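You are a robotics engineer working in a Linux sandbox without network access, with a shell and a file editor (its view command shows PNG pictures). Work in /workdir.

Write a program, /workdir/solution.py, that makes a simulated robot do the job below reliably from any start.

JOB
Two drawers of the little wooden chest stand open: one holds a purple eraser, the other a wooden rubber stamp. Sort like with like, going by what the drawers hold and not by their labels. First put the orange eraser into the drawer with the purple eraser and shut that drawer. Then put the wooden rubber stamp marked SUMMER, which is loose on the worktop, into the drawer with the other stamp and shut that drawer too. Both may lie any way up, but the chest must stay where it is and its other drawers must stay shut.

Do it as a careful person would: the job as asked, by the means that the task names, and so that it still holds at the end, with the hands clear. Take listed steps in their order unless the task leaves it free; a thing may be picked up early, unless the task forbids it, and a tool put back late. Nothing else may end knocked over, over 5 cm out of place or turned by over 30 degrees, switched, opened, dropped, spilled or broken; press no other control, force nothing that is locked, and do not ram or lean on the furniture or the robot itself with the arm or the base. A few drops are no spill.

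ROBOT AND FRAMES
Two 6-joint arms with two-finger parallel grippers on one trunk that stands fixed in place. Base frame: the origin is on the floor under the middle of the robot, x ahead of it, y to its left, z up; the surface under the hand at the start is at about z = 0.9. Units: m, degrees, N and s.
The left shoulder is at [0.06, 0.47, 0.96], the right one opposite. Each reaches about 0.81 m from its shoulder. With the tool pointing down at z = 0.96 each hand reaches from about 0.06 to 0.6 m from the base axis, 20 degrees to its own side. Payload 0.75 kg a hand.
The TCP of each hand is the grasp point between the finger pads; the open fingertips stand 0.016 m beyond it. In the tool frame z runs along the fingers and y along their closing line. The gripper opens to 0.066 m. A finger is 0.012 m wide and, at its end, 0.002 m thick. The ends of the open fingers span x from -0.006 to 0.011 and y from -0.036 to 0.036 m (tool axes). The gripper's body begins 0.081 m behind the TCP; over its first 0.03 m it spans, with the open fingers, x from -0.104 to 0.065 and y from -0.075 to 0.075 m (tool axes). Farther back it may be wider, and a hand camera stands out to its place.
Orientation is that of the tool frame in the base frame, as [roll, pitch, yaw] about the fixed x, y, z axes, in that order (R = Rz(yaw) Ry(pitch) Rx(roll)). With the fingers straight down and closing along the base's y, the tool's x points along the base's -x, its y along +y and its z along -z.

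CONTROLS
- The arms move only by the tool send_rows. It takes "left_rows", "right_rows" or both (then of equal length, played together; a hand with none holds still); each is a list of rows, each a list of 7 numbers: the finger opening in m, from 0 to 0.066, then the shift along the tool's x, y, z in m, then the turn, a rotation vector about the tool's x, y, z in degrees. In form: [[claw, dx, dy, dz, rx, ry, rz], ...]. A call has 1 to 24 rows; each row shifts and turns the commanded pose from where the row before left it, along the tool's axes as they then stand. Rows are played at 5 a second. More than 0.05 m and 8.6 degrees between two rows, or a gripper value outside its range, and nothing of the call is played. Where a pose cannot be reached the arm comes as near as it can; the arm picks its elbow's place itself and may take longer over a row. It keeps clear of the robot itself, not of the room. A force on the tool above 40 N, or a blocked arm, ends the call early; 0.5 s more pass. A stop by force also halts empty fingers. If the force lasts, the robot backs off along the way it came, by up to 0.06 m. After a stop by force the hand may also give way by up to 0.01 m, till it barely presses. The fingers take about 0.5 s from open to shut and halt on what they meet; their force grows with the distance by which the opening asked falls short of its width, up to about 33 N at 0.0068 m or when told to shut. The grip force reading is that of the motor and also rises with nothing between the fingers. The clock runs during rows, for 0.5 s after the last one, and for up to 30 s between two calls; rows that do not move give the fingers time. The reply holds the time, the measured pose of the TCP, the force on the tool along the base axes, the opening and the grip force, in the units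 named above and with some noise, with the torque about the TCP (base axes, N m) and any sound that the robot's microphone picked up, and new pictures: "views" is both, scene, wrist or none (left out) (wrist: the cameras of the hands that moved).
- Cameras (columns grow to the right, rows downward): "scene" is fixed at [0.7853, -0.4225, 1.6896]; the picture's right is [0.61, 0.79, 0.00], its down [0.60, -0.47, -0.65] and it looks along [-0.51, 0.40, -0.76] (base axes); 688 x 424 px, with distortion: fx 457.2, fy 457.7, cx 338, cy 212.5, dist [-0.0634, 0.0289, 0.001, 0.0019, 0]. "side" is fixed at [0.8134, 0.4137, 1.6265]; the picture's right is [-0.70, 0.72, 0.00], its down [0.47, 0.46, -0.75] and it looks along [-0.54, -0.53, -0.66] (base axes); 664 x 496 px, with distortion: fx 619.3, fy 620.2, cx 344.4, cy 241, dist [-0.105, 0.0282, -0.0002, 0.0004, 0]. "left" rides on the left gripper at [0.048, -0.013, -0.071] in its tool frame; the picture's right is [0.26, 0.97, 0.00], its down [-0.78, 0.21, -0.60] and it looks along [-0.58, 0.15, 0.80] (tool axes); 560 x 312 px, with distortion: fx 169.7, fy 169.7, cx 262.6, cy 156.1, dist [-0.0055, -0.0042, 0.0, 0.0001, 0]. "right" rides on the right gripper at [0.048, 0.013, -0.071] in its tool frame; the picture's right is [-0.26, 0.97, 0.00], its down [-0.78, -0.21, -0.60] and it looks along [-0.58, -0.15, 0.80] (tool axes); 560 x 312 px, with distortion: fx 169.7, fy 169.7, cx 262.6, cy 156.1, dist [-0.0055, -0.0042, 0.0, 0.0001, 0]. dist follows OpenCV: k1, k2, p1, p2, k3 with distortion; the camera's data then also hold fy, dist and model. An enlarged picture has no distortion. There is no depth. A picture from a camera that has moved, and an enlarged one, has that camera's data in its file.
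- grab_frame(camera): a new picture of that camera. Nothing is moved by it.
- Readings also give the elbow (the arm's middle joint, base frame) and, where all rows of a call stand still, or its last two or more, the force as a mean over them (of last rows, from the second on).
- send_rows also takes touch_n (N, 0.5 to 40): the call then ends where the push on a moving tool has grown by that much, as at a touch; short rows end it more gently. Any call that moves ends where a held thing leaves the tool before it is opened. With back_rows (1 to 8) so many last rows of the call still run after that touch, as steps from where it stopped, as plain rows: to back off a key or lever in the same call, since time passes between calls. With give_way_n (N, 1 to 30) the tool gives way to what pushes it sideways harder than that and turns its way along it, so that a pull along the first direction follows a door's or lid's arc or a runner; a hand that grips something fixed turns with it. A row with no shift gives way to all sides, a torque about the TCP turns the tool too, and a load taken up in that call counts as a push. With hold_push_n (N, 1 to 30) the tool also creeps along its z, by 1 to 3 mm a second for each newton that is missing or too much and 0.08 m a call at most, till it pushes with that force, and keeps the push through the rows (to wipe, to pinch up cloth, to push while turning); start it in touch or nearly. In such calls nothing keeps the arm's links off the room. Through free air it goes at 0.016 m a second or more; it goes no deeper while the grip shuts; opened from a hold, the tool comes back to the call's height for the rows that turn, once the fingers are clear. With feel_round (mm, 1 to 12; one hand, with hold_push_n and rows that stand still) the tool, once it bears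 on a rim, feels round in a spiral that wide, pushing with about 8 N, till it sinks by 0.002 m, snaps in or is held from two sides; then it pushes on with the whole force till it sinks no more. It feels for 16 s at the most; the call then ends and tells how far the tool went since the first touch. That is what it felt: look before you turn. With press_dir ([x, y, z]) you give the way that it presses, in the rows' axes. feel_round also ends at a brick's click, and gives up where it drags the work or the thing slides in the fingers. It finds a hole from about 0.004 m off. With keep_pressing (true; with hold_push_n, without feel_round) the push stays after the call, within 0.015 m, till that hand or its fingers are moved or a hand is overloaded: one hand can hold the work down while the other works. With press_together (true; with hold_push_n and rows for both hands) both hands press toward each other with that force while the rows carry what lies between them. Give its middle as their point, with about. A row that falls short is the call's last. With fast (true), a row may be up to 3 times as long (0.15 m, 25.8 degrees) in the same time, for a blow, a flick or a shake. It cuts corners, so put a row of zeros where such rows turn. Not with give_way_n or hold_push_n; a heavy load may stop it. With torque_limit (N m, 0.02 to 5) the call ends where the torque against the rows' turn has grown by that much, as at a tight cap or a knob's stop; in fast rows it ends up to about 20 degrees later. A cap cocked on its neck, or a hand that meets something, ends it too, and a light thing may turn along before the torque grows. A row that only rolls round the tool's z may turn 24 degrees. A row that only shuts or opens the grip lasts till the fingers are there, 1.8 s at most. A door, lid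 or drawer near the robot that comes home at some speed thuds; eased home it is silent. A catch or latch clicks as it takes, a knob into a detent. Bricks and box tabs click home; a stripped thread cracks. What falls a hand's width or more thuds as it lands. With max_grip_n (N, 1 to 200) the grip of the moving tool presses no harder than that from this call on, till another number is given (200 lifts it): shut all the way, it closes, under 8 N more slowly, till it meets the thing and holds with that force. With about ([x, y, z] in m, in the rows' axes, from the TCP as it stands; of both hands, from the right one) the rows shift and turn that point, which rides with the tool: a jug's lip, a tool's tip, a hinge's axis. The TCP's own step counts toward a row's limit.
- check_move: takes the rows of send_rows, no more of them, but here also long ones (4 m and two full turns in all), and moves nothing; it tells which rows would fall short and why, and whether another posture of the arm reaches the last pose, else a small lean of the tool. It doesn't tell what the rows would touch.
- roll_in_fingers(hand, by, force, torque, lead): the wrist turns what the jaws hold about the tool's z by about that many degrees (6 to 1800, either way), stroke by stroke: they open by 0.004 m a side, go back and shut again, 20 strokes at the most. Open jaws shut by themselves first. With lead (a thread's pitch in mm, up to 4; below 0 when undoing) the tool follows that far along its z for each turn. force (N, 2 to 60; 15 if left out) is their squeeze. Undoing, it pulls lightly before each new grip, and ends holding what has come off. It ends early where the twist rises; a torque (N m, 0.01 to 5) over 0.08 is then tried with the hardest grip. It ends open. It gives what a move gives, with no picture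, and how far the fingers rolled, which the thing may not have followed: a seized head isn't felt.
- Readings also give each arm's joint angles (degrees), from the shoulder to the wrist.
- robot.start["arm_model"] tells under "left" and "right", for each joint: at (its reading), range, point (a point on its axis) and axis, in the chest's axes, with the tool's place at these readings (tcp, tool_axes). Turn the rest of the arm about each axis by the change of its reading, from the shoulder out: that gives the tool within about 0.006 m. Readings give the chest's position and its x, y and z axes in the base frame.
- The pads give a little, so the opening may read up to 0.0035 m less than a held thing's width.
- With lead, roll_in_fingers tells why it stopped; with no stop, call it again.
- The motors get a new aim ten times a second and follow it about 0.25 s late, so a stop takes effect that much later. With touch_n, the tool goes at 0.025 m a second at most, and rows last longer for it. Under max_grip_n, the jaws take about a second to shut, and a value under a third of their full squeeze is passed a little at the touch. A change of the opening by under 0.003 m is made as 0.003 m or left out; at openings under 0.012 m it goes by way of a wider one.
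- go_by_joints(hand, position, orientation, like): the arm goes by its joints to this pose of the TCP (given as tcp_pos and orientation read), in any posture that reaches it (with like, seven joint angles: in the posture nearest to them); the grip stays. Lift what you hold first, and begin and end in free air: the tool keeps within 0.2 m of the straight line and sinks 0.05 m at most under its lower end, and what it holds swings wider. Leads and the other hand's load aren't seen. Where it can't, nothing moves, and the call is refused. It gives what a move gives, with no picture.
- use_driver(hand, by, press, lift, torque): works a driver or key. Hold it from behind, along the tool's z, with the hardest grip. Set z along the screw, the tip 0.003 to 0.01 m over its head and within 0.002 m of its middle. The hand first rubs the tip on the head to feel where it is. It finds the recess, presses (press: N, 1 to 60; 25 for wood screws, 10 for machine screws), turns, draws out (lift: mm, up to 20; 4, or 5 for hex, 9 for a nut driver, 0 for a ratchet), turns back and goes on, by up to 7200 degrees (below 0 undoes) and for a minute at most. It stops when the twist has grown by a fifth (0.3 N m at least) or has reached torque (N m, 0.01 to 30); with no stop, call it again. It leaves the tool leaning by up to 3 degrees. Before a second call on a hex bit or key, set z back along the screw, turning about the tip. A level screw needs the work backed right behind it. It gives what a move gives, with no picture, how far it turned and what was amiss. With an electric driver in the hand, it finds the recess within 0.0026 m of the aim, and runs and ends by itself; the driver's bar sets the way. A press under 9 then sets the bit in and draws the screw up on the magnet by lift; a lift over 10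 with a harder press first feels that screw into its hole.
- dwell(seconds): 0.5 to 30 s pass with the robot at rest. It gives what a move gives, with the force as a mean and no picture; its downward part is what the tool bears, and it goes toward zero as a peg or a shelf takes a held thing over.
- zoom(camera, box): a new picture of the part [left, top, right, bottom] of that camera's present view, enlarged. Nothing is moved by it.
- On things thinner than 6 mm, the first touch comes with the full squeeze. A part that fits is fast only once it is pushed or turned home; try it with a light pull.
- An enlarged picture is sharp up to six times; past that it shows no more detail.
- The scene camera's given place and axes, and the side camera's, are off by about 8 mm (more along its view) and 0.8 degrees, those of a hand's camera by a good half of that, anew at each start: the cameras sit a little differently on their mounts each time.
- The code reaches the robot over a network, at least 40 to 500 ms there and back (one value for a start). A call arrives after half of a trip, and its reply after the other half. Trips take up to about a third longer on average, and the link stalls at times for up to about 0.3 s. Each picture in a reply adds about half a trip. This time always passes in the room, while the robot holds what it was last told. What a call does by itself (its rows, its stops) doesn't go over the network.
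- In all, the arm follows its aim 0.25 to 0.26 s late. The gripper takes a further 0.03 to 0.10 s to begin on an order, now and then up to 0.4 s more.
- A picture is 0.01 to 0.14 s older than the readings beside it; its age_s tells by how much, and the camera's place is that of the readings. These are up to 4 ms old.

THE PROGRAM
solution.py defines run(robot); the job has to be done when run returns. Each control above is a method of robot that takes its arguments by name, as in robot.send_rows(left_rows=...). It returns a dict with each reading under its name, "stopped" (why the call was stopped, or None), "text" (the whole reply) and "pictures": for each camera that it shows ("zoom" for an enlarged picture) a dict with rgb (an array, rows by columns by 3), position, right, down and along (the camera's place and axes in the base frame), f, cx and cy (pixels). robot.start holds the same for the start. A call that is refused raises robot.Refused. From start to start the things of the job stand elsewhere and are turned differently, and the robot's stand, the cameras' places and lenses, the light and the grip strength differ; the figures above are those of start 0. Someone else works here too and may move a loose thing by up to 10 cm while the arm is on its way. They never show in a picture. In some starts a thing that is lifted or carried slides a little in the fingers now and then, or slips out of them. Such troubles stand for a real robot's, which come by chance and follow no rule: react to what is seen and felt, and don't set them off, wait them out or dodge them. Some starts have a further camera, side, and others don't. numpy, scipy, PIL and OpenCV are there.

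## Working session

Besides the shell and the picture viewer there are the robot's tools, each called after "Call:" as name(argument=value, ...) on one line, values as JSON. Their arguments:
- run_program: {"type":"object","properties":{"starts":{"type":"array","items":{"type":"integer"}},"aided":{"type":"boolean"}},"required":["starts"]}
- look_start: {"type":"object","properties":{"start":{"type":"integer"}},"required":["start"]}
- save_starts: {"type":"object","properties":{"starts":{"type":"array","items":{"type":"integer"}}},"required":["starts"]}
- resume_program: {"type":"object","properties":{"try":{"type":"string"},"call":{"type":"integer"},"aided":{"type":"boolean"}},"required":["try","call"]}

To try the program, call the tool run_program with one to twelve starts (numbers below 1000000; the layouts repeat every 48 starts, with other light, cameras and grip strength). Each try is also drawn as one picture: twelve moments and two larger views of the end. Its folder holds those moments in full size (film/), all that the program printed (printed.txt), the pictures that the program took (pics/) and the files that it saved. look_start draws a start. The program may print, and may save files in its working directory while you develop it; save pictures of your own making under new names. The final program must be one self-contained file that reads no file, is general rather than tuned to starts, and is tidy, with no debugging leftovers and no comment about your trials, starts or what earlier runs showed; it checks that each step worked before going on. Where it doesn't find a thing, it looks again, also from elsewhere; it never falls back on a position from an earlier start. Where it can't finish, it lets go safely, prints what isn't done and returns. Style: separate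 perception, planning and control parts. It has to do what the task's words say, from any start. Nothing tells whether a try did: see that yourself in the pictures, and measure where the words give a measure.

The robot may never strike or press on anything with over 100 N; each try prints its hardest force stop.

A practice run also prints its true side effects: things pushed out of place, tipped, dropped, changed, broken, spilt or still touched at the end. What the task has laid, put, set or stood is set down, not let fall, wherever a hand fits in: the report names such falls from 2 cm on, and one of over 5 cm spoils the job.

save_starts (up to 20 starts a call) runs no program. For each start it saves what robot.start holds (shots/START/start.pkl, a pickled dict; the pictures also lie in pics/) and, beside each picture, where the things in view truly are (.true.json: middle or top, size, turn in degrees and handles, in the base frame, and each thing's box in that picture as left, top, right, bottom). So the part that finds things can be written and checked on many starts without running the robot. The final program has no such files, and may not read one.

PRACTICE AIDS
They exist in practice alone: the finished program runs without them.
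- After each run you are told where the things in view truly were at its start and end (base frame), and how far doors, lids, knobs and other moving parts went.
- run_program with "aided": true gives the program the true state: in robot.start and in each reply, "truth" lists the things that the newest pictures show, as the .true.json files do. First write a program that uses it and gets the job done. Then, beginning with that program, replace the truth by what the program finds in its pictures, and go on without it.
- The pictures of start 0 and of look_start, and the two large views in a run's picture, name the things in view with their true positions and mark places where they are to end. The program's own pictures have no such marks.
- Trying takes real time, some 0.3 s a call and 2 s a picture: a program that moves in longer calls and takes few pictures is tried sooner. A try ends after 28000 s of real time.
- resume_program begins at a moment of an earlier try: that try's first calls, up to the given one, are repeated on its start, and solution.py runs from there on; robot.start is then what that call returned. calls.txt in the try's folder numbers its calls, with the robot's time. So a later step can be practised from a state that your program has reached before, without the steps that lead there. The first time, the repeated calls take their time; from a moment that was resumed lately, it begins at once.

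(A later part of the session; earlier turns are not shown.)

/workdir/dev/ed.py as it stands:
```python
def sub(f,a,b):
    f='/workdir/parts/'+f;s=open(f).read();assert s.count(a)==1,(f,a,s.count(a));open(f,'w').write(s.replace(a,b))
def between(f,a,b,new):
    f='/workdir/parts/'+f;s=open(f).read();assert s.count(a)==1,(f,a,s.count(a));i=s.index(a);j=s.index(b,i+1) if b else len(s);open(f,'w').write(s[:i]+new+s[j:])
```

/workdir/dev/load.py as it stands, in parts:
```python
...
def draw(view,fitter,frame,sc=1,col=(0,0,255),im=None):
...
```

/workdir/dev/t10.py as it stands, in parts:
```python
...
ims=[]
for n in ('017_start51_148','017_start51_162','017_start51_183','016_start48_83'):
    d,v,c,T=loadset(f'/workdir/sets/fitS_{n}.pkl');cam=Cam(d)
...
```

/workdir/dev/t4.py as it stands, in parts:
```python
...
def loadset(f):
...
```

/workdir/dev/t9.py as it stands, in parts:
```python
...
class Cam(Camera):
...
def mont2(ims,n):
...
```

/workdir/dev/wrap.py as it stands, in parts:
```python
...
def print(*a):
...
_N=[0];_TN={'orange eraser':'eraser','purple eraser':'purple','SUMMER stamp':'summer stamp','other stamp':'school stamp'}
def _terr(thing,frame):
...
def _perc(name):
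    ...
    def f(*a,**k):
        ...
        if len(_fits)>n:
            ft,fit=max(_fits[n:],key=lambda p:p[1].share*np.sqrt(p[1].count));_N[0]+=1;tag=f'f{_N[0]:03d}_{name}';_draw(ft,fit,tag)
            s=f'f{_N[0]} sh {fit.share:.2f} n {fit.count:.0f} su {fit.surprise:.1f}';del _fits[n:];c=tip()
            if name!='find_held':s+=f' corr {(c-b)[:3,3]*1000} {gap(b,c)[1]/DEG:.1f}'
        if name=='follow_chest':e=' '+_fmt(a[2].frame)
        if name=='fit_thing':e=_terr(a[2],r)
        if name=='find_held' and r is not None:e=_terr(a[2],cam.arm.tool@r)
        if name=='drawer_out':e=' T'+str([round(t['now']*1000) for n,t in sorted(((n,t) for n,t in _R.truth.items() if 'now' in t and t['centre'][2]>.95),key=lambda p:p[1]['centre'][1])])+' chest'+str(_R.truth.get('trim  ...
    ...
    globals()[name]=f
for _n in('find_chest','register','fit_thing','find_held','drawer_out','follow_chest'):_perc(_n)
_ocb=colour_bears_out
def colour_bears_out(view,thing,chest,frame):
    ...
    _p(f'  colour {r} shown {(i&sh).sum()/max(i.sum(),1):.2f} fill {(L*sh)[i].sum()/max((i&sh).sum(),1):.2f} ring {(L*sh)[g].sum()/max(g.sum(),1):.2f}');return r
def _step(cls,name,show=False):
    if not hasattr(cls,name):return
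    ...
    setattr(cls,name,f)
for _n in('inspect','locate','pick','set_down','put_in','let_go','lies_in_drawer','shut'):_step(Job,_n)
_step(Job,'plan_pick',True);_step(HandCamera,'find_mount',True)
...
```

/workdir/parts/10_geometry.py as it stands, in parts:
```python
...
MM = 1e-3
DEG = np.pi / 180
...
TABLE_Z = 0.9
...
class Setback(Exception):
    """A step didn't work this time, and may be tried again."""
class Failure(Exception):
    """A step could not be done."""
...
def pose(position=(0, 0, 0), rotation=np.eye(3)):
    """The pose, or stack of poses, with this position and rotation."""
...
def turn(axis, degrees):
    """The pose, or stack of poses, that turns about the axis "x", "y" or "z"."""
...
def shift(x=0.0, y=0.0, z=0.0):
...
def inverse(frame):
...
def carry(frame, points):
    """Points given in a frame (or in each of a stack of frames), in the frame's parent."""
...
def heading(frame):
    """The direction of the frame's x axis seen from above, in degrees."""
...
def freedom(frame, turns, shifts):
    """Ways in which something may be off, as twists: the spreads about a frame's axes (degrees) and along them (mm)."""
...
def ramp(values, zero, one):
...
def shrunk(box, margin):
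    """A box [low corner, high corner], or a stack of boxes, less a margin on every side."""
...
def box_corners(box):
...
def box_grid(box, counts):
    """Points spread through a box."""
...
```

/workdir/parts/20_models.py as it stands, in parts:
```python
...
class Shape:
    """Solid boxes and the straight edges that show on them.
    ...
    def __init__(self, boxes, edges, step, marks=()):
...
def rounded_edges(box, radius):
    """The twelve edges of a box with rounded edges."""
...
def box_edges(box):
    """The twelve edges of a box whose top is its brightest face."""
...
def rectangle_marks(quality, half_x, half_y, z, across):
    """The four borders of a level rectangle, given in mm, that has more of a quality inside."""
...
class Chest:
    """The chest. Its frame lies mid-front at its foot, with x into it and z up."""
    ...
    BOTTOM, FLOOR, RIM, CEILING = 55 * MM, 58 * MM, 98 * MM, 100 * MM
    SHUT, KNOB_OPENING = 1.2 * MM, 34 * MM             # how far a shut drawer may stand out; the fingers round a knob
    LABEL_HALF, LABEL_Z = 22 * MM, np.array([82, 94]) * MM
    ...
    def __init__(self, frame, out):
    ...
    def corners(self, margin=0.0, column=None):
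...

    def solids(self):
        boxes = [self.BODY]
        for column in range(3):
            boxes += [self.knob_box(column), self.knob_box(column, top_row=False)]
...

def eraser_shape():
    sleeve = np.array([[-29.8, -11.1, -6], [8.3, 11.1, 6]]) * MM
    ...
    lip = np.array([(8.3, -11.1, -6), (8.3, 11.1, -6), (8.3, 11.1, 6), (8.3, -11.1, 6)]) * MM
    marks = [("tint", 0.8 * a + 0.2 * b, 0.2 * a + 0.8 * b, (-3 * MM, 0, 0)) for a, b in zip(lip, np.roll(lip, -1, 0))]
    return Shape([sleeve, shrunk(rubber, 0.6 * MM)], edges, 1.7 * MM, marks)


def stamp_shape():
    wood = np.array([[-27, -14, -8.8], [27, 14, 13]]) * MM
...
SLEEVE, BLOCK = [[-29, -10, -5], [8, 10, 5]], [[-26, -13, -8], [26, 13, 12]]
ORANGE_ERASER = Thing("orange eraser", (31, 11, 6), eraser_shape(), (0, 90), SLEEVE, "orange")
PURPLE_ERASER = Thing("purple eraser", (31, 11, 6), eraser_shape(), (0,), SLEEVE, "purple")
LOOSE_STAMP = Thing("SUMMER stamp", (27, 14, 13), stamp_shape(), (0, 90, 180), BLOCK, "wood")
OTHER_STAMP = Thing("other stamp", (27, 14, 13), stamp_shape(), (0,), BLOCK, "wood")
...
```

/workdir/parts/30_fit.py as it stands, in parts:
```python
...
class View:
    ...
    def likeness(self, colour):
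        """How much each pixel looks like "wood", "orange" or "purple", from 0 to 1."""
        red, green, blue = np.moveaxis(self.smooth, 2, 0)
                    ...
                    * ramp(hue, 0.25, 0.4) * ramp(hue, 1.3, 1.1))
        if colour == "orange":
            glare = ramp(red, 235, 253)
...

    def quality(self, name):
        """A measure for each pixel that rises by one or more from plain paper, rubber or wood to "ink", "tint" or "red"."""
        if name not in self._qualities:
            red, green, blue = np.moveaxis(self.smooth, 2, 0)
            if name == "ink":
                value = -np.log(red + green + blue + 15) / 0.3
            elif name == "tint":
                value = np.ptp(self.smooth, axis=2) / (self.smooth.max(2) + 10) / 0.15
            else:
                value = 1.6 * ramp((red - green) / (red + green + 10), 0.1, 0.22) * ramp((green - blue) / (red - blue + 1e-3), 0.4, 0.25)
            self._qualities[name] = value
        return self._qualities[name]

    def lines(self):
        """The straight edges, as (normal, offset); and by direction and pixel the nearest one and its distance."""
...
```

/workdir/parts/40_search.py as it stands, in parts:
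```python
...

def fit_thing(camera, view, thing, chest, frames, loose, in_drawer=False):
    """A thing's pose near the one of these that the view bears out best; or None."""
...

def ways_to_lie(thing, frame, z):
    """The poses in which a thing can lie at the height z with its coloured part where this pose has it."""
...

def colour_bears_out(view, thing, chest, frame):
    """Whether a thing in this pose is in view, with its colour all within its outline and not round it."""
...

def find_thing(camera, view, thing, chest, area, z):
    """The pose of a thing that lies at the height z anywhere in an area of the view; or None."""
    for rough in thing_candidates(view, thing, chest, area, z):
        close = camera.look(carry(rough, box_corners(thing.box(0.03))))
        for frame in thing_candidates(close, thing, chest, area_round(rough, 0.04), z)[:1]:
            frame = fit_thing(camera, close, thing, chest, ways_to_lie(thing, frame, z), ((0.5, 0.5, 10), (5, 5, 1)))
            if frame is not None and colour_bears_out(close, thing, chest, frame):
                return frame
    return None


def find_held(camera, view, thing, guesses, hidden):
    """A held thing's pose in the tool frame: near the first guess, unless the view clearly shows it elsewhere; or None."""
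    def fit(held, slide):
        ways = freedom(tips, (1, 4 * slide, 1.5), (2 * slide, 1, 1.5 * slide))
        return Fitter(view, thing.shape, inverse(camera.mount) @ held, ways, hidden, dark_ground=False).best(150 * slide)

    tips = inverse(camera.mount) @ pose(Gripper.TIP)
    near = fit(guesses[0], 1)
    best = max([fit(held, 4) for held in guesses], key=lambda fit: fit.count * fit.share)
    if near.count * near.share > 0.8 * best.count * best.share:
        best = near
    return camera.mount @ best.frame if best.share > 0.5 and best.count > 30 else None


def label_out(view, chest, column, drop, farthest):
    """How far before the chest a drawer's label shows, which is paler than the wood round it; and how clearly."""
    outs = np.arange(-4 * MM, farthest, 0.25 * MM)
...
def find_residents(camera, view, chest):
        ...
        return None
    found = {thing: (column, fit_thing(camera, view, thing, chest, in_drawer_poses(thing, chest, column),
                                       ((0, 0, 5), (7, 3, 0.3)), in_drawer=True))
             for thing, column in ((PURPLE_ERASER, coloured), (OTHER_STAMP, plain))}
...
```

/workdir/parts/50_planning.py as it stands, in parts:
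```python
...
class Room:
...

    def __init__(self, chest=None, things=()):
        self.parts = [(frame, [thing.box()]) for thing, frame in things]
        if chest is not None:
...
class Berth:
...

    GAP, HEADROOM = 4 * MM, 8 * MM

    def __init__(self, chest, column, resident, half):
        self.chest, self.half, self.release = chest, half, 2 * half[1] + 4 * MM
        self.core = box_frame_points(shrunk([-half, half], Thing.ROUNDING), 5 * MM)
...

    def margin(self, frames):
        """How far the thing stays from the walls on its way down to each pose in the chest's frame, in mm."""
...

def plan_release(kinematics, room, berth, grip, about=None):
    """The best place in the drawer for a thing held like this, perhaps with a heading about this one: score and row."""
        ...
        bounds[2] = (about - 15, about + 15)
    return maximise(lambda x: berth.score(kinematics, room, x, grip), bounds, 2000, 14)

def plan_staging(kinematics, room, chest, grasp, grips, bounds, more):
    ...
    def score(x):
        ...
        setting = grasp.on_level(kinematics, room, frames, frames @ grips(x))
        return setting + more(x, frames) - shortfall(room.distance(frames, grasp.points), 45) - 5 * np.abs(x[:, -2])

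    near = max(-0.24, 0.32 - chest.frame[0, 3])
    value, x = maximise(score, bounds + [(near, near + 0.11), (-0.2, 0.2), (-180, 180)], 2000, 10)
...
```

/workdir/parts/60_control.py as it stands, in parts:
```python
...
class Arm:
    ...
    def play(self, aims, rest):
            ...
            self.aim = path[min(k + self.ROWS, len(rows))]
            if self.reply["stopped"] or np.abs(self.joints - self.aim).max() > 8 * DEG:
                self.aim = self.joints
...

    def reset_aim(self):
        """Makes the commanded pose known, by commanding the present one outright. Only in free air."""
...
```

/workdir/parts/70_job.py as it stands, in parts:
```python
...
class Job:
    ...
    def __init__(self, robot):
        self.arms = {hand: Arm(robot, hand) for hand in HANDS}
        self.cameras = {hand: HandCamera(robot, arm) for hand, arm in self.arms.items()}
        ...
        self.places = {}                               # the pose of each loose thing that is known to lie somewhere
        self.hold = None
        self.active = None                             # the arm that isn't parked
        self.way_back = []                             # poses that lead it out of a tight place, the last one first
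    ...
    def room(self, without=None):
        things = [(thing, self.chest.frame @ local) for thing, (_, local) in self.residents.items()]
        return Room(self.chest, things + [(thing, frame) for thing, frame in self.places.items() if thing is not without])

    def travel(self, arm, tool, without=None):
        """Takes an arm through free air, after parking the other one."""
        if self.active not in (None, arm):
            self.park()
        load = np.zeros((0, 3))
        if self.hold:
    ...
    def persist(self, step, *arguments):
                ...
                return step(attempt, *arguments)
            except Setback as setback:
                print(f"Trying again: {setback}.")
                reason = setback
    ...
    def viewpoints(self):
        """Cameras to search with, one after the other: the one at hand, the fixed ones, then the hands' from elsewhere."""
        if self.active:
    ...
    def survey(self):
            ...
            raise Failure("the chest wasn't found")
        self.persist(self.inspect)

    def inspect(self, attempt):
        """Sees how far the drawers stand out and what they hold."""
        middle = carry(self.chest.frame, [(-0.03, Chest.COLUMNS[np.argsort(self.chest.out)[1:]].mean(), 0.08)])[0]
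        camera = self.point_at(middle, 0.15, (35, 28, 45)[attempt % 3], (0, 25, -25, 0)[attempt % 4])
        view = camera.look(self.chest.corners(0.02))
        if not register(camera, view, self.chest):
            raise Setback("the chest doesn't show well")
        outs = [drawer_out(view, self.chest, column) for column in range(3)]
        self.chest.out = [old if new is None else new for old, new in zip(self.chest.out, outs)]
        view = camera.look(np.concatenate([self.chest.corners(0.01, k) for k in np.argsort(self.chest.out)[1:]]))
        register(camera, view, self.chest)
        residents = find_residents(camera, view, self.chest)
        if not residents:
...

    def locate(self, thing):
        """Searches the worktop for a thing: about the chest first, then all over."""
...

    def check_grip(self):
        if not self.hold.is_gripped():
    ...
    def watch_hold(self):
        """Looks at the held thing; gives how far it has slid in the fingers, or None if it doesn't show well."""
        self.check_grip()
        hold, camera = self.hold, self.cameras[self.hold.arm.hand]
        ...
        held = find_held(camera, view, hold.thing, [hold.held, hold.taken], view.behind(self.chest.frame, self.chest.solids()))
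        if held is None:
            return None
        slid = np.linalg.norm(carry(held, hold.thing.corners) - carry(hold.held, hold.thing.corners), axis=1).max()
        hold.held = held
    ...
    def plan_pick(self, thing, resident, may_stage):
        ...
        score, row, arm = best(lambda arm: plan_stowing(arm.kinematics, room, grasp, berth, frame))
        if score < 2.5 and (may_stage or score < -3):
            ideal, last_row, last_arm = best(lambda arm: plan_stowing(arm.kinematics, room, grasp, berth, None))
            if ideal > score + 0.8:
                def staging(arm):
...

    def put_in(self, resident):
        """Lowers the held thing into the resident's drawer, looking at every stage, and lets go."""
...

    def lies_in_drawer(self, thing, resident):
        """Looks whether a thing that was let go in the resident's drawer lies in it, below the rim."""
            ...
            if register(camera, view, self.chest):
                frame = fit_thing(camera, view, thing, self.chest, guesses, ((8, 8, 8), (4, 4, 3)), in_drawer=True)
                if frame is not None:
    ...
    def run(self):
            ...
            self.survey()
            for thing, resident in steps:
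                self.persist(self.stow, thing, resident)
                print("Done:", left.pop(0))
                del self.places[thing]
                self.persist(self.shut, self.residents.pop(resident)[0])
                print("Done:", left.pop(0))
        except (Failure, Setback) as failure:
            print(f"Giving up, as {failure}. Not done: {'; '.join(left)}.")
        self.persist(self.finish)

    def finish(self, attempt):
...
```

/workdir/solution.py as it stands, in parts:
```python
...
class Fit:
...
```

View /tmp/m.png

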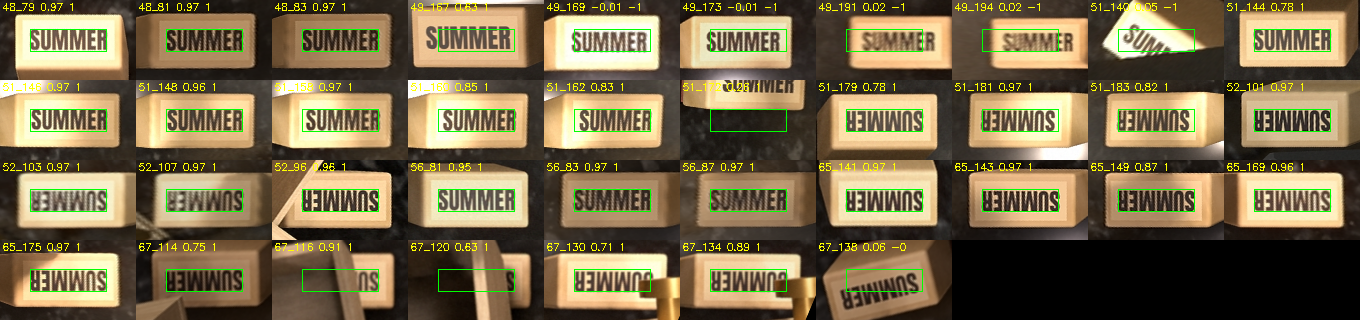

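```bash
cd /workdir && cat > dev/t11.py <<'EOF'
exec(open('/workdir/dev/t9.py').read().split("if __name__=='__main__':\n  thing")[0])
def shape(lab,txt,hx=18.8,hy=5.5):
    wood = np.array([[-27, -14, -8.8], [27, 14, 13]]) * MM;rubber = np.array([[-25, -12, -13], [25, 12, -8.8]]) * MM
    label = np.array([[-22.75, -9.9, 0], [22.75, 9.9, 13]]) * MM
    text = rectangle_marks("ink", hx, hy, 13, 1.7)
    edges = rounded_edges(wood, 2.5 * MM) + [[(s, e, -a) for _, s, e, a in text][k] for k in txt]+[box_edges(label)[::3][k] for k in lab]
    S=Shape([shrunk(wood, 0.75 * MM), rubber], edges, 1.7 * MM);S.marks=LOOSE_STAMP.shape.marks;return S
V={'lab':shape(range(4),[]),'txt':shape([],range(4)),'both':shape(range(4),range(4)),'ends':shape([0,2],[1,3])}
R={k:[] for k in V};names=[]
for f in sorted(glob.glob('/workdir/sets/fitS*')):
    d,v,c,T=loadset(f);n=f.split('start')[1][:-4];t=d['truth'].get('summer stamp');F=d['result']
    if d['k'] or F is None or t is None or np.linalg.norm(F[:2,3]-t['centre'][:2])>.035 or F[2,2]<.9:continue
    d['ways']=d['ways']*2;names.append(n)
    for k,S in V.items():
        fit=Cam(d).fitter(v,S,F,d['loose'],hidden=v.behind(c.frame,c.solids())).best(150);R[k].append((fit.share,fit.marks))
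print(names)
for k in V:a=np.array(R[k]);print(k,'share',(a[:,0]*100).round().astype(int),'\n   marks',(a[:,1]*100).round().astype(int))
EOF
python dev/t11.py
```

```text
['48_79', '48_81', '48_83', '51_144', '51_146', '51_148', '51_158', '51_160', '51_162', '51_179', '51_181', '51_183', '52_101', '52_103', '52_107', '52_96', '56_81', '56_83', '56_87', '65_141', '65_143', '65_149', '65_169', '65_175', '67_114', '67_116', '67_120', '67_134']
lab share [73 94 87 80 74 94 67 74 54 79 74 74 90 81 72 90 88 87 83 89 97 89 88 89 64 83 51 83] 
   marks [97 97 97 78 89 97 86 87 88 78 88 86 97 97 97 96 97 97 97 97 97 85 96 97 74 91 64 89]
txt share [71 80 61 63 57 75 64 55 48 63 62 53 65 70 59 66 76 81 78 70 82 75 73 76 50 86 68 74] 
   marks [97 97 97 78 97 96 97 90 78 78 97 84 97 97 97 96 97 97 97 97 97 88 96 97 77 91 50 90]
both share [65 83 68 69 64 81 70 62 48 69 62 62 76 71 62 74 77 78 75 78 85 79 76 76 58 76 62 69] 
   marks [97 97 97 78 97 96 82 87 88 78 88 86 97 97 97 96 97 97 97 97 97 84 96 97 74 91 50 90]
ends share [71 96 91 76 74 92 70 70 57 76 73 71 86 86 76 87 87 92 88 87 94 85 89 94 61 81 52 81] 
   marks [97 97 97 78 97 97 97 91 90 78 97 90 97 97 97 96 97 97 97 97 97 86 96 97 75 91 63 89]
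```

```bash
cd /workdir && python - <<'EOF'
exec(open('dev/ed.py').read())
f='20_models.py'
between(f,'    text = rectangle_marks("ink"',"    sole = ",'''    label = np.array([[-22.75, -9.9, 0], [22.75, 9.9, 13]]) * MM
    text = rectangle_marks("ink", 18.8, 5.5, 13, 1.7)
    edges = rounded_edges(wood, 2.5 * MM) + box_edges(label)[::6] + [(a, b, -across) for _, a, b, across in text[1::2]]
''')
sub(f,'stamp_shape(), (0, 90, 180), BLOCK','stamp_shape(), (0, 90, 180, 270), BLOCK')
f='40_search.py'
between(f,"def fit_thing(","def ways_to_lie",'''def fit_thing(camera, view, thing, chest, frames, loose, marks=0.6, dark_ground=True):
    """The best fit of a thing near one of these poses, and that pose; or None if its edges or marks don't show."""
    hidden = view.behind(chest.frame, chest.solids())
    fits = [camera.fitter(view, thing.shape, frame, loose, hidden=hidden, dark_ground=dark_ground).best(150)
            for frame in frames]
    found = [(fit, frame) for fit, frame in zip(fits, frames) if fit.share > 0.42 and fit.count > 28 and fit.marks > marks]
    return max(found, key=lambda pair: pair[0].merit, default=None)


''')
between(f,"def colour_bears_out(","def find_held",'''def find_thing(camera, view, thing, chest, area, z):
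    """The pose of a thing that lies at the height z anywhere in an area of the view; or None."""
    loose = ((0.3, 0.3, 10), (5, 5, 0.3))
    for rough in thing_candidates(view, thing, chest, area, z):
        close = camera.look(carry(rough, box_corners(thing.box(0.03))))
        for frame in thing_candidates(close, thing, chest, area_round(rough, 0.04), z)[:1]:
            found = fit_thing(camera, close, thing, chest, ways_to_lie(thing, frame, z), loose, marks=0.66)
            if found:
                return camera.learn(close, *found, loose)
    return None


def find_again(camera, thing, chest, frame, loose):
    """The pose of a thing that lay within some mm and degrees of this one; or None."""
    view = camera.look(carry(frame, box_corners(thing.box(0.02 + 2 * loose * MM))))
    loose = ((0.3, 0.3, loose), (loose, loose, 0.3))
    found = fit_thing(camera, view, thing, chest, [frame], loose, marks=0.45)
    return camera.learn(view, *found, loose) if found else None


def find_in_drawer(camera, view, thing, chest, frames, loose):
    """The pose of a thing that lies in a drawer, near one of these; or None."""
    found = fit_thing(camera, view, thing, chest, frames, loose, dark_ground=False)
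    return camera.frame @ found[0].frame if found else None


''')
sub(f,"""key=lambda fit: fit.count * fit.share)
    if near.count * near.share > 0.8 * best.count * best.share:""","""key=lambda fit: fit.merit)
    if near.merit > 0.87 * best.merit:""")
sub(f,"""(column, fit_thing(camera, view, thing, chest, in_drawer_poses(thing, chest, column),
                                       ((0, 0, 5), (7, 3, 0.3)), in_drawer=True))""","""(column, find_in_drawer(camera, view, thing, chest, in_drawer_poses(thing, chest, column),
                                            ((0, 0, 5), (7, 3, 0.3))))""")
EOF
cat > dev/t12.py <<'EOF'
exec(open('/workdir/dev/t9.py').read().split("if __name__=='__main__':\n  thing")[0])
for f in sorted(glob.glob('/workdir/sets/find_res*')):
    d,v,c,T=loadset(f);s=f[-22:-12]
    for thing,col in((PURPLE_ERASER,0),(OTHER_STAMP,1)):
        cam=Cam(d);r=fit_thing(cam,v,thing,c,in_drawer_poses(thing,c,col),((0,0,5),(7,3,.3)),0,False)
        if r is None:s+=' None';continue
        F=inverse(c.frame)@cam.frame@r[0].frame;s+=f' | {np.round(F[:3,3]*1000,1)} {heading(F):.0f} {r[0].share:.2f} {r[0].count:.0f} {r[0].marks:.2f}'
    print(s)
EOF
python dev/t12.py
```

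```text
15_start17 | [ -5.6 -77.6  64.3] -90 0.81 48 0.35 | [-5.8  0.1 71.5] 90 0.54 50 0.81
15_start28 | [ -4.6 -78.   63.2] -90 0.80 39 0.22 | [-6.5 -0.2 72.2] 90 0.57 53 0.79
015_start3 | [ -3.8 -78.1  62.5] -90 0.81 60 0.21 | [-5.4  0.3 71.1] 89 0.54 44 0.90
15_start63 | [ -4.6 -78.1  62.8] -90 0.89 67 0.34 | [-5.   0.5 70.7] 90 0.57 52 0.97
16_start48 | [ -5.  -78.1  63.2] -90 0.91 78 0.33 | [-5.7  0.1 71.1] 90 0.61 57 0.91
16_start50 | [ -5.6 -77.8  63.9] -89 0.86 52 0.34 | [-5.9 -0.1 71.3] 90 0.68 76 0.90
16_start58 | [  8.7 -78.3  63.8] -90 0.59 49 0.88 | [-5.8 -0.  71.5] 90 0.61 57 0.87
17_start49 | [ -5.  -78.   63.3] -90 0.84 40 0.32 | [-6.7 -0.1 72. ] 90 0.63 65 0.81
17_start51 | [  7.8 -78.1  64.2] -90 0.65 56 0.65 | [-7.1 -0.7 72.5] 89 0.60 57 0.83
17_start52 | [-49.5 -73.4  61.8] -90 0.97 36 0.50 | [-7.  -0.3 72.2] 90 0.58 55 0.86
17_start53 | [ -5.3 -77.9  63.6] -90 0.81 48 0.52 | [-6.4 -0.1 71.8] 90 0.63 64 0.84
17_start56 | [ -5.3 -78.1  63.6] -90 0.73 63 0.35 | [-6.5 -0.3 71.8] 90 0.61 57 0.86
17_start62 | [ -5.  -78.1  63.4] -89 0.78 67 0.64 | [-6.3 -0.2 71.8] 90 0.61 57 0.89
17_start65 | [-54.6 -73.6  63.5] -90 0.98 42 0.50 | [-6.5 -0.3 72. ] 90 0.61 57 0.87
17_start67 | [ -4.5 -77.9  63.4] -90 0.78 47 0.38 | [-6.5 -0.2 72.3] 90 0.54 49 0.78
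```

```bash
cd /workdir && python - <<'EOF'
exec(open('dev/ed.py').read())
f='20_models.py'
sub(f,"def eraser_shape():","def eraser_shape(quality):")
sub(f,'marks = [("tint", 0.8','marks = [(quality, 0.8')
sub(f,'"orange eraser", (31, 11, 6), eraser_shape()','"orange eraser", (31, 11, 6), eraser_shape("tint")')
sub(f,'"purple eraser", (31, 11, 6), eraser_shape()','"purple eraser", (31, 11, 6), eraser_shape("purple")')
f='30_fit.py'
between(f,'    def quality(self, name):','    def lines(self):','''    def quality(self, name):
        """A measure for each pixel that rises by one or more from plain wood or rubber to "ink", "tint" or a colour."""
        if name not in self._qualities:
            if name == "ink":
                self._qualities[name] = -np.log(self.smooth.sum(2) + 15) / 0.3
            elif name == "tint":
                self._qualities[name] = np.ptp(self.smooth, axis=2) / (self.smooth.max(2) + 10) / 0.15
            else:
                self._qualities[name] = 1.8 * self.likeness(name)
        return self._qualities[name]

''')
sub(f,'looks like "wood", "orange" or "purple", from','looks like "wood", "red", "orange" or "purple", from')
sub(f,'''        if colour == "orange":''','''        if colour == "red":
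            return ramp((red - green) / (red + green + 10), 0.1, 0.22) * ramp(hue, 0.4, 0.25) * ramp(hue, -0.6, -0.3)
        if colour == "orange":''')
EOF
python dev/t12.py | cut -c1-55
```

```text
15_start17 | [ -5.6 -77.6  64.3] -90 0.81 48 0.69 | [-5
15_start28 | [ -4.6 -78.   63.2] -90 0.80 39 0.48 | [-6
015_start3 | [ -3.8 -78.1  62.5] -90 0.81 60 0.47 | [-5
15_start63 | [ -4.6 -78.1  62.8] -90 0.89 67 0.55 | [-5
16_start48 | [ -5.  -78.1  63.2] -90 0.91 78 0.52 | [-5
16_start50 | [ -5.6 -77.8  63.9] -89 0.86 52 0.55 | [-5
16_start58 | [ -4.1 -78.2  62.8] -90 0.80 64 0.49 | [-5
17_start49 | [ -5.  -78.   63.3] -90 0.84 40 0.49 | [-6
17_start51 | [  7.8 -78.1  64.2] -90 0.65 56 0.88 | [-7
17_start52 | [ -4.2 -78.2  62.6] -90 0.81 57 0.56 | [-7
17_start53 | [ -5.3 -77.9  63.6] -90 0.81 48 0.93 | [-6
17_start56 | [ -5.2 -78.2  63.4] -90 0.78 58 0.55 | [-6
17_start62 | [ -5.  -78.1  63.4] -89 0.78 67 0.93 | [-6
17_start65 | [ -5.1 -78.   63.7] -89 0.77 66 0.47 | [-6
17_start67 | [ -4.5 -77.9  63.4] -90 0.78 47 0.61 | [-6
```

```bash
cd /workdir && cat > dev/t13.py <<'EOF'
exec(open('/workdir/dev/t9.py').read().split("if __name__=='__main__':\n  thing")[0])
ims=[]
for n in('017_start51','016_start58','017_start65','015_start3'):
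    d,v,c,T=loadset(f'/workdir/sets/find_residents_{n}_13_None.pkl');cam=Cam(d)
    F=c.frame@shift(-.005,Chest.COLUMNS[0],.064)@turn('z',-90);u=v.project(F[None,:3,3])[0].astype(int)
    ft=cam.fitter(v,PURPLE_ERASER.shape,F,((0,0,1),(1,1,.3)),hidden=v.behind(c.frame,c.solids()),dark_ground=False)
    a=np.clip(v.rgb[...,::-1]*2,0,255).astype(np.uint8);b=draw(v,ft,inverse(v.frame)@F,im=a.copy());L=(v.likeness('purple')[...,None].repeat(3,2)*255).astype(np.uint8)
    ims.append(np.vstack([cv2.resize(cv2.getRectSubPix(x,(130,90),(float(u[0]),float(u[1]-10))),None,fx=2.5,fy=2.5) for x in(b,L)]))
mont2(ims,4)
EOF
python dev/t13.py
```

```text
(no output)
```

View /tmp/m.png

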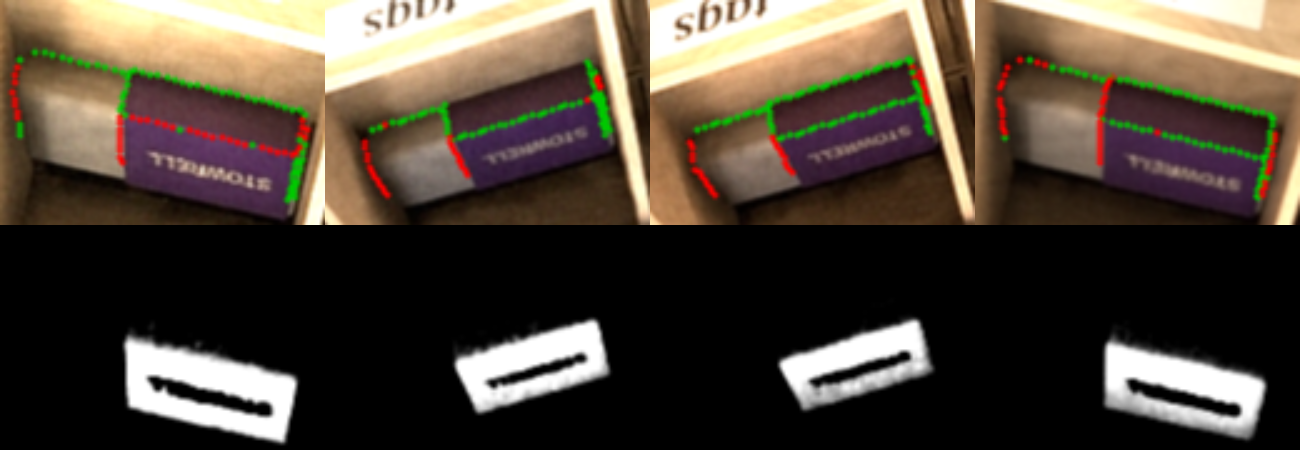

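```bash
cd /workdir && python - <<'EOF'
exec(open('dev/ed.py').read())
f='20_models.py'
sub(f,"    def solids(self):\n        boxes = [self.BODY]\n",'''    def solids(self, hollow=False):
        """Its boxes. Hollow, its body is the top board alone."""
        boxes = [np.array([(*self.BODY[0, :2], self.CEILING), self.BODY[1]]) if hollow else self.BODY]
''')
sub(f,"def eraser_shape(quality):","def eraser_shape(colour):")
between(f,"    marks = [(quality, 0.8","    return Shape([sleeve",'''    marks = [("tint", 0.8 * a + 0.2 * b, 0.2 * a + 0.8 * b, (-3 * MM, 0, 0)) for a, b in zip(lip, np.roll(lip, -1, 0))]
    if colour == "purple":
        middle = sleeve.mean(0)
        marks = [(colour, a + middle, b + middle, across) for _, a, b, across in rectangle_marks(colour, 19, 11, 6, 2)]
''')
sub(f,'eraser_shape("tint")','eraser_shape("orange")')
f='40_search.py'
sub(f,"loose, marks=0.6, dark_ground=True):","loose, marks=0.6, in_drawer=False):")
sub(f,"""    hidden = view.behind(chest.frame, chest.solids())
    fits = [camera.fitter(view, thing.shape, frame, loose, hidden=hidden, dark_ground=dark_ground)""","""    hidden = view.behind(chest.frame, chest.solids(hollow=in_drawer))
    fits = [camera.fitter(view, thing.shape, frame, loose, hidden=hidden, dark_ground=not in_drawer)""")
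sub(f,"frames, loose, dark_ground=False)\n    return camera.frame","frames, loose, in_drawer=True)\n    return camera.frame")
EOF
sed -i 's/,0,False)/,0,True)/' dev/t12.py; python dev/t12.py
```

```text
15_start17 | [ -6.2 -77.3  65. ] -90 0.77 75 0.91 | [-6.4 -0.1 72.3] 90 0.52 83 0.83
15_start28 | [ -7.1 -77.1  65.8] -89 0.63 74 0.95 | [-7.  -0.2 72.8] 90 0.53 90 0.83
015_start3 | [ -4.5 -78.   63.6] -89 0.62 85 0.95 | [-8.7 -1.3 74. ] 90 0.54 78 0.82
15_start63 | [ -5.  -78.   63.7] -89 0.71 107 0.82 | [-7.2 -0.7 73. ] 90 0.59 96 0.84
16_start48 | [ -5.1 -78.1  63.5] -90 0.80 109 0.95 | [-9.8 -1.8 74.4] 90 0.53 86 0.80
16_start50 | [ -6.3 -77.6  64.5] -89 0.85 83 0.95 | [-6.5 -0.1 72. ] 90 0.64 118 0.89
16_start58 | [ -4.2 -78.1  63.2] -89 0.75 96 0.95 | [-9.9 -1.9 75. ] 90 0.48 78 0.78
17_start49 | [ -5.5 -77.6  64.1] -89 0.74 71 0.95 | [-7.2 -0.1 72.6] 90 0.49 80 0.83
17_start51 | [ -5.5 -78.1  64. ] -90 0.75 103 0.95 | [-7.2 -0.7 72.7] 90 0.65 105 0.86
17_start52 | [ -4.8 -78.   63.4] -90 0.65 81 0.91 | [-7.5 -0.4 72.8] 90 0.53 85 0.87
17_start53 | [ -5.7 -77.7  64.2] -90 0.70 79 0.74 | [-6.7 -0.1 72.2] 90 0.62 100 0.86
17_start56 | [ -5.3 -78.1  63.7] -90 0.71 97 0.95 | [-7.1 -0.4 72.4] 90 0.60 97 0.88
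17_start62 | [ -5.1 -78.1  63.7] -90 0.73 99 0.68 | [-6.7 -0.3 72.3] 90 0.69 112 0.90
17_start65 | [ -5.6 -77.8  64.2] -89 0.75 103 0.95 | [-6.7 -0.4 72.3] 90 0.59 96 0.88
17_start67 | [ -5.4 -77.5  64.5] -90 0.75 73 0.84 | [-7.2 -0.3 73.2] 91 0.46 70 0.80
```

```bash
cd /workdir && python - <<'EOF'
exec(open('dev/ed.py').read())
f='35_cameras.py'
between(f,"    def fitter(self","        into_view",'''    def fitter(self, view, shape, frame, loose, doubt=1, **options):
        """A fitter for a shape near this pose, which may be off in the loose ways (see freedom).

        The camera may be off too, by its spread times the doubt.
        """
        ways = np.c_[doubt * self.twists() @ np.linalg.cholesky(self.spread), freedom(pose(frame[:3, 3]), *loose)]
''')
f='40_search.py'
between(f,"    hidden = view.behind(chest.frame, chest.solids(hollow","    found = [",'''    options = dict(hidden=view.behind(chest.frame, chest.solids(hollow=in_drawer)), dark_ground=not in_drawer)
    fits = [camera.fitter(view, thing.shape, frame, loose, 0.1 if in_drawer else 1, **options).best(150) for frame in frames]
''')
EOF
python dev/t12.py
```

```text
15_start17 | [ -5.1 -77.7  64.1] -90 0.74 73 0.89 | [-5.4  0.2 71.3] 90 0.48 77 0.86
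15_start28 | [ -5.1 -77.7  64.1] -90 0.65 64 0.95 | [-5.6  0.  71.5] 90 0.44 72 0.86
015_start3 | [ -4.7 -78.   63.8] -89 0.62 84 0.95 None
15_start63 | [ -5.1 -78.   63.8] -89 0.70 105 0.81 | [-5.6  0.  71.5] 90 0.52 84 0.91
16_start48 | [ -5.6 -78.1  63.9] -90 0.78 109 0.95 | [-5.7  0.  71.3] 90 0.47 76 0.92
16_start50 | [ -5.7 -77.8  64. ] -90 0.84 83 0.95 | [-5.7 -0.1 71.4] 90 0.62 115 0.90
16_start58 | [ -5.  -78.   63.9] -90 0.69 94 0.95 | [-5.6 -0.  71.5] 90 0.52 84 0.90
17_start49 | [ -5.4 -77.7  64. ] -89 0.75 71 0.95 | [-6.1 -0.  71.5] 90 0.45 73 0.85
17_start51 | [ -5.4 -78.1  64. ] -90 0.75 101 0.95 | [-5.9 -0.2 71.6] 90 0.57 92 0.88
17_start52 | [ -5.3 -77.9  63.8] -89 0.63 85 0.91 | [-6.  -0.1 71.5] 90 0.45 73 0.90
17_start53 | [ -5.6 -77.7  64.1] -90 0.78 75 0.75 | [-6.1 -0.  71.6] 90 0.58 94 0.87
17_start56 | [ -5.6 -78.   63.9] -90 0.70 96 0.95 | [-6.  -0.1 71.5] 90 0.54 87 0.90
17_start62 | [ -5.3 -78.   63.9] -90 0.70 95 0.68 | [-5.9 -0.1 71.6] 90 0.64 104 0.92
17_start65 | [ -5.4 -77.9  64. ] -89 0.75 102 0.95 | [-5.8 -0.1 71.6] 90 0.54 88 0.90
17_start67 | [ -5.  -77.7  64.1] -90 0.73 72 0.84 None
```

```bash
cd /workdir && python - <<'EOF'
exec(open('dev/ed.py').read())
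f='40_search.py'
between(f,"    found = [(fit, frame) for","    return max(found",'''    found = [(fit, frame) for fit, frame in zip(fits, frames)
             if fit.count > 28 and fit.marks > marks and fit.share > max(0.33, 1.12 - fit.marks)]
''')
sub(f,'''def find_held(''','''def find_clutter(view, chest):
    """A function of points on the worktop: how likely it is that something lies there. The bare worktop is dark."""
    light = view.smooth.mean(2)
    before = carry(chest.frame, box_grid([(-0.25, -0.25, 0), (-0.1, 0.25, 0)], (10, 30, 1)))
    bare = np.median(light[view.index(view.project(before))])
    picture = ramp(light, 1.5 * bare + 20, 2 * bare + 40)
    return lambda points: sample(view, picture, view.project(points), 0.5)


def find_held(''')
f='50_planning.py'
sub(f,'''    def __init__(self, chest=None, things=()):
''','''    def __init__(self, chest=None, things=(), clutter=None):
        self.clutter = clutter
''')
sub(f,"GAP, HEADROOM = 4 * MM, 8 * MM","GAP, HEADROOM = 4 * MM, 14 * MM")
sub(f,'''        return setting + more(x, frames) - shortfall(room.distance(frames, grasp.points), 45) - 5 * np.abs(x[:, -2])

''','''        crowding = shortfall(room.distance(frames, grasp.points), 45) + 30 * room.clutter(carry(frames, patch)).mean(1)
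        return setting + more(x, frames) - crowding - 5 * np.abs(x[:, -2])

    patch = box_grid([(-0.05, -0.035, -grasp.half[2]), (0.05, 0.035, 0)], (9, 7, 1))
''')
f='60_control.py'
between(f,'''            if self.reply["stopped"] or''',"    def reset_aim",'''            if self.reply["stopped"]:
                self.aim = self.joints
                raise Setback(f"the {self.hand} arm {self.reply['stopped'].split(';')[0]}")
            if np.abs(self.joints - self.aim).max() > 8 * DEG:
                raise Setback(f"the {self.hand} arm didn't follow")

''')
f='70_job.py'
sub(f,'''        self.arms = {hand''','''        self.refused = robot.Refused
        self.arms = {hand''')
sub(f,'''        self.hold = None
        self.active = None ''','''        self.clutter = None
        self.hold = None
        self.active = None ''')
between(f,"        return Room(self.chest, things +","    def travel",'''        things += [(thing, frame) for thing, frame in self.places.items() if thing is not without]
        return Room(self.chest, things, self.clutter)

''')
sub(f,"            except Setback as setback:\n                print","            except (Setback, self.refused) as setback:\n                print")
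between(f,'''        """Cameras to search with''','''        self.park()
        yield from''','''        """Cameras to search with, one after the other: the fixed ones, then the hands' from several places."""
''')
sub(f,'''        self.persist(self.inspect)
''','''        self.persist(self.inspect)

    def glance(self, attempt, things):
        """Notes what a fixed camera shows of these things, and of anything else that lies before the chest."""
        self.park()
        for camera in self.fixed[::-1]:
            register(camera, camera.look(self.chest.corners(0.04)), self.chest)
            view = camera.look()
            self.clutter = find_clutter(view, self.chest)
            for thing in things:
                frame = None if thing in self.places else self.search_worktop(camera, view, thing, 0.45)
                if frame is not None:
                    self.places[thing] = frame
''')
between(f,"    def locate(self","    def check_grip",'''    def search_worktop(self, camera, view, thing, reach):
        area = (self.WORKTOP, self.chest.frame[1, 3] + np.array([-reach, reach]))
        return find_thing(camera, view, thing, self.chest, area, TABLE_Z)

    def locate(self, thing):
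        """Searches the worktop for a thing: about the chest first, then all over."""
        for reach in (0.45, 0.9):
            for camera in self.viewpoints():
                register(camera, camera.look(self.chest.corners(0.04)), self.chest)
                frame = self.search_worktop(camera, camera.look(), thing, reach)
                if frame is not None:
                    return frame
        raise Failure(f"the {thing.name} wasn't found")

    def sight(self, camera, thing, loose):
        """Looks again at a thing from close by, and at the chest if that is near."""
        frame = self.places.pop(thing)
        if Room(self.chest).distance(frame[None], thing.corners)[0] < 50:
            register(camera, camera.look(self.chest.corners(0.02)), self.chest)
        frame = find_again(camera, thing, self.chest, frame, loose)
        if frame is None:
            raise Setback(f"the {thing.name} isn't where it was")
        self.places[thing] = frame

''')
between(f,'''        """Looks at the held thing; gives how far''',"        self.check_grip()",'''        """Looks at the held thing; gives how far it is seen to have slid in the fingers."""
''')
sub(f,"        if held is None:\n            return None\n","        if held is None:\n            return 0\n")
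sub(f,'''        if score < 2.5 and (may_stage or score < -3):
            ideal, last_row, last_arm = best(lambda arm: plan_stowing(arm.kinematics, room, grasp, berth, None))
            if ideal > score + 0.8:''','''        if score < 2.5 and (may_stage or score < -3):
            ideal, last_row, last_arm = best(lambda arm: plan_stowing(arm.kinematics, room, grasp, berth, None))
            if ideal > max(score + 0.8, -3):''')
between(f,"    def put_in(self","    def lies_in_drawer",'''    def lower(self, berth, row):
        """Lowers the held thing to its place in a drawer, looking at every stage; tells whether it got there.

        If the thing slides in the fingers, the hand goes back up.
        """
        hold, arm = self.hold, self.hold.arm
        drawer, rise = self.chest.corners(0.025, berth.column), berth.rise(berth.poses(row[None]))[0]
        over_rim = rise - 13 * MM
        for height, step, within in ((rise, 0.01, 3 * MM), (over_rim, 0.005, 1.1 * MM), (over_rim / 2, 0.005, 1.3 * MM),
                                     (0, 0.005, 1.3 * MM)):
            arm.line(berth.tool(row, height, hold.grip), step)
            self.way_back[1:] = [shift(z=rise - height) @ arm.tool]
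            if height > 0 and self.watch_hold() > 2.5 * MM:
                arm.line(self.way_back.pop())
                return False
            if not self.look_past_hold(drawer) and height >= over_rim:
                raise Setback("the drawer doesn't show well")
            arm.settle(berth.tool(row, height, hold.grip), within)
            if arm.miss(berth.tool(row, height, hold.grip)) > 4 * MM:
                raise Setback("the hand didn't come to its place at the drawer")
        self.check_grip()
        return True

    def put_in(self, resident):
        """Takes the held thing over the resident's drawer from the front, lowers it and lets go."""
        hold, arm, row = self.hold, self.hold.arm, None
        berth = self.berth(resident, hold.half)
        self.watch_hold()
        for _ in range(6):
            score, row = plan_release(arm.kinematics, self.room(), berth, hold.grip, row)
            if score < -2:
                break
            if not self.way_back:
                self.travel(arm, shift(-0.08) @ berth.tool(row, berth.rise(berth.poses(row[None]))[0] + 0.01, hold.grip))
                self.way_back = [arm.tool]
                self.watch_hold()
                self.look_past_hold(self.chest.corners(0.025, berth.column))
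            if self.lower(berth, row):
                del self.way_back[0]
                return self.let_go(berth.release)
        self.withdraw()
        self.set_down()
        raise Setback(f"the {hold.thing.name} sat badly in the hand")

''')
sub(f,"frame = fit_thing(camera, view, thing, self.chest, guesses, ((8, 8, 8), (4, 4, 3)), in_drawer=True)","frame = find_in_drawer(camera, view, thing, self.chest, guesses, ((8, 8, 8), (4, 4, 3)))")
sub(f,'''            for thing, resident in steps:
                self.persist(self.stow''','''            for k, (thing, resident) in enumerate(steps):
                self.persist(self.glance, [loose for loose, _ in steps[k:]])
                self.persist(self.stow''')
sub(f,'''                del self.places[thing]
''','''                self.places.clear()
''')
sub(f,'''        except (Failure, Setback) as failure:
            print(f"Giving up, as {failure}. Not done: {'; '.join(left)}.")
        self.persist(self.finish)
''','''        except (Failure, Setback, self.refused) as failure:
            print(f"Giving up, as {failure}. Not done: {'; '.join(left)}.")
        try:
            self.persist(self.finish)
        except Failure as failure:
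            print(f"The hands aren't parked, as {failure}.")
''')
f='50_planning.py'
sub(f,"        self.chest, self.half, self.release = chest, half, 2 * half[1] + 4 * MM","        self.chest, self.column, self.half, self.release = chest, column, half, 2 * half[1] + 4 * MM")
sub(f,'''    def margin(self, frames):''','''    def tool(self, row, height, grip):
        """The pose of the tool that holds the thing this high over its place."""
        return shift(z=height) @ self.chest.frame @ self.poses(row[None])[0] @ grip

    def margin(self, frames):''')
between(f,"def plan_release(","    return maximise(lambda x: berth.score",'''def plan_release(kinematics, room, berth, grip, earlier):
    """The best place in the drawer for a thing held like this, with a heading like that of an earlier row: score and row."""
    bounds = list(berth.bounds)
    if earlier is not None:
        bounds[2] = (earlier[2] - 15, earlier[2] + 15)
''')
sub('20_models.py',"SHUT, KNOB_OPENING = 1.2 * MM","SHUT, KNOB_OPENING = 1.5 * MM")
EOF
python - <<'EOF'
s=open('/workdir/dev/wrap.py').read()
i=s.index("_ocb=colour_bears_out");j=s.index("def _step(")
s=s[:i]+s[j:]
s=s.replace("key=lambda p:p[1].share*np.sqrt(p[1].count));","key=lambda p:p[1].merit);").replace("s=f'f{_N[0]} sh {fit.share:.2f} n","s=f'f{_N[0]} mk {fit.marks:.2f} sh {fit.share:.2f} n")
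s=s.replace("        if name=='fit_thing':e=_terr(a[2],r)\n","        if name in('find_thing','find_in_drawer'):e=_terr(a[2],r)\n        if name=='find_again':e=_terr(a[1],r)\n")
s=s.replace("'register','fit_thing',","'register','find_thing','find_again','find_in_drawer',")
s=s.replace("'inspect','locate',","'inspect','glance','locate','lower',")
open('/workdir/dev/wrap.py','w').write(s)
EOF
dev/build.sh dev && cat dev/smoke.py && python dev/smoke.py 017_start52 14 2>&1 | tail -20
```

```text
# runs the built solution.py on a recording, as a smoke test
import sys,os,pickle,runpy
src=open('/workdir/dev/replay.py').read();exec(src[src.index('class End'):src.index('def replay')])
os.makedirs('/tmp/smoke',exist_ok=True);os.chdir('/tmp/smoke')
try:runpy.run_path('/workdir/solution.py')['run'](Fake(sys.argv[1],int(sys.argv[2])))
except End:pass
DIVERGED 14 zoom send_rows
cpu 5 calls 13
```

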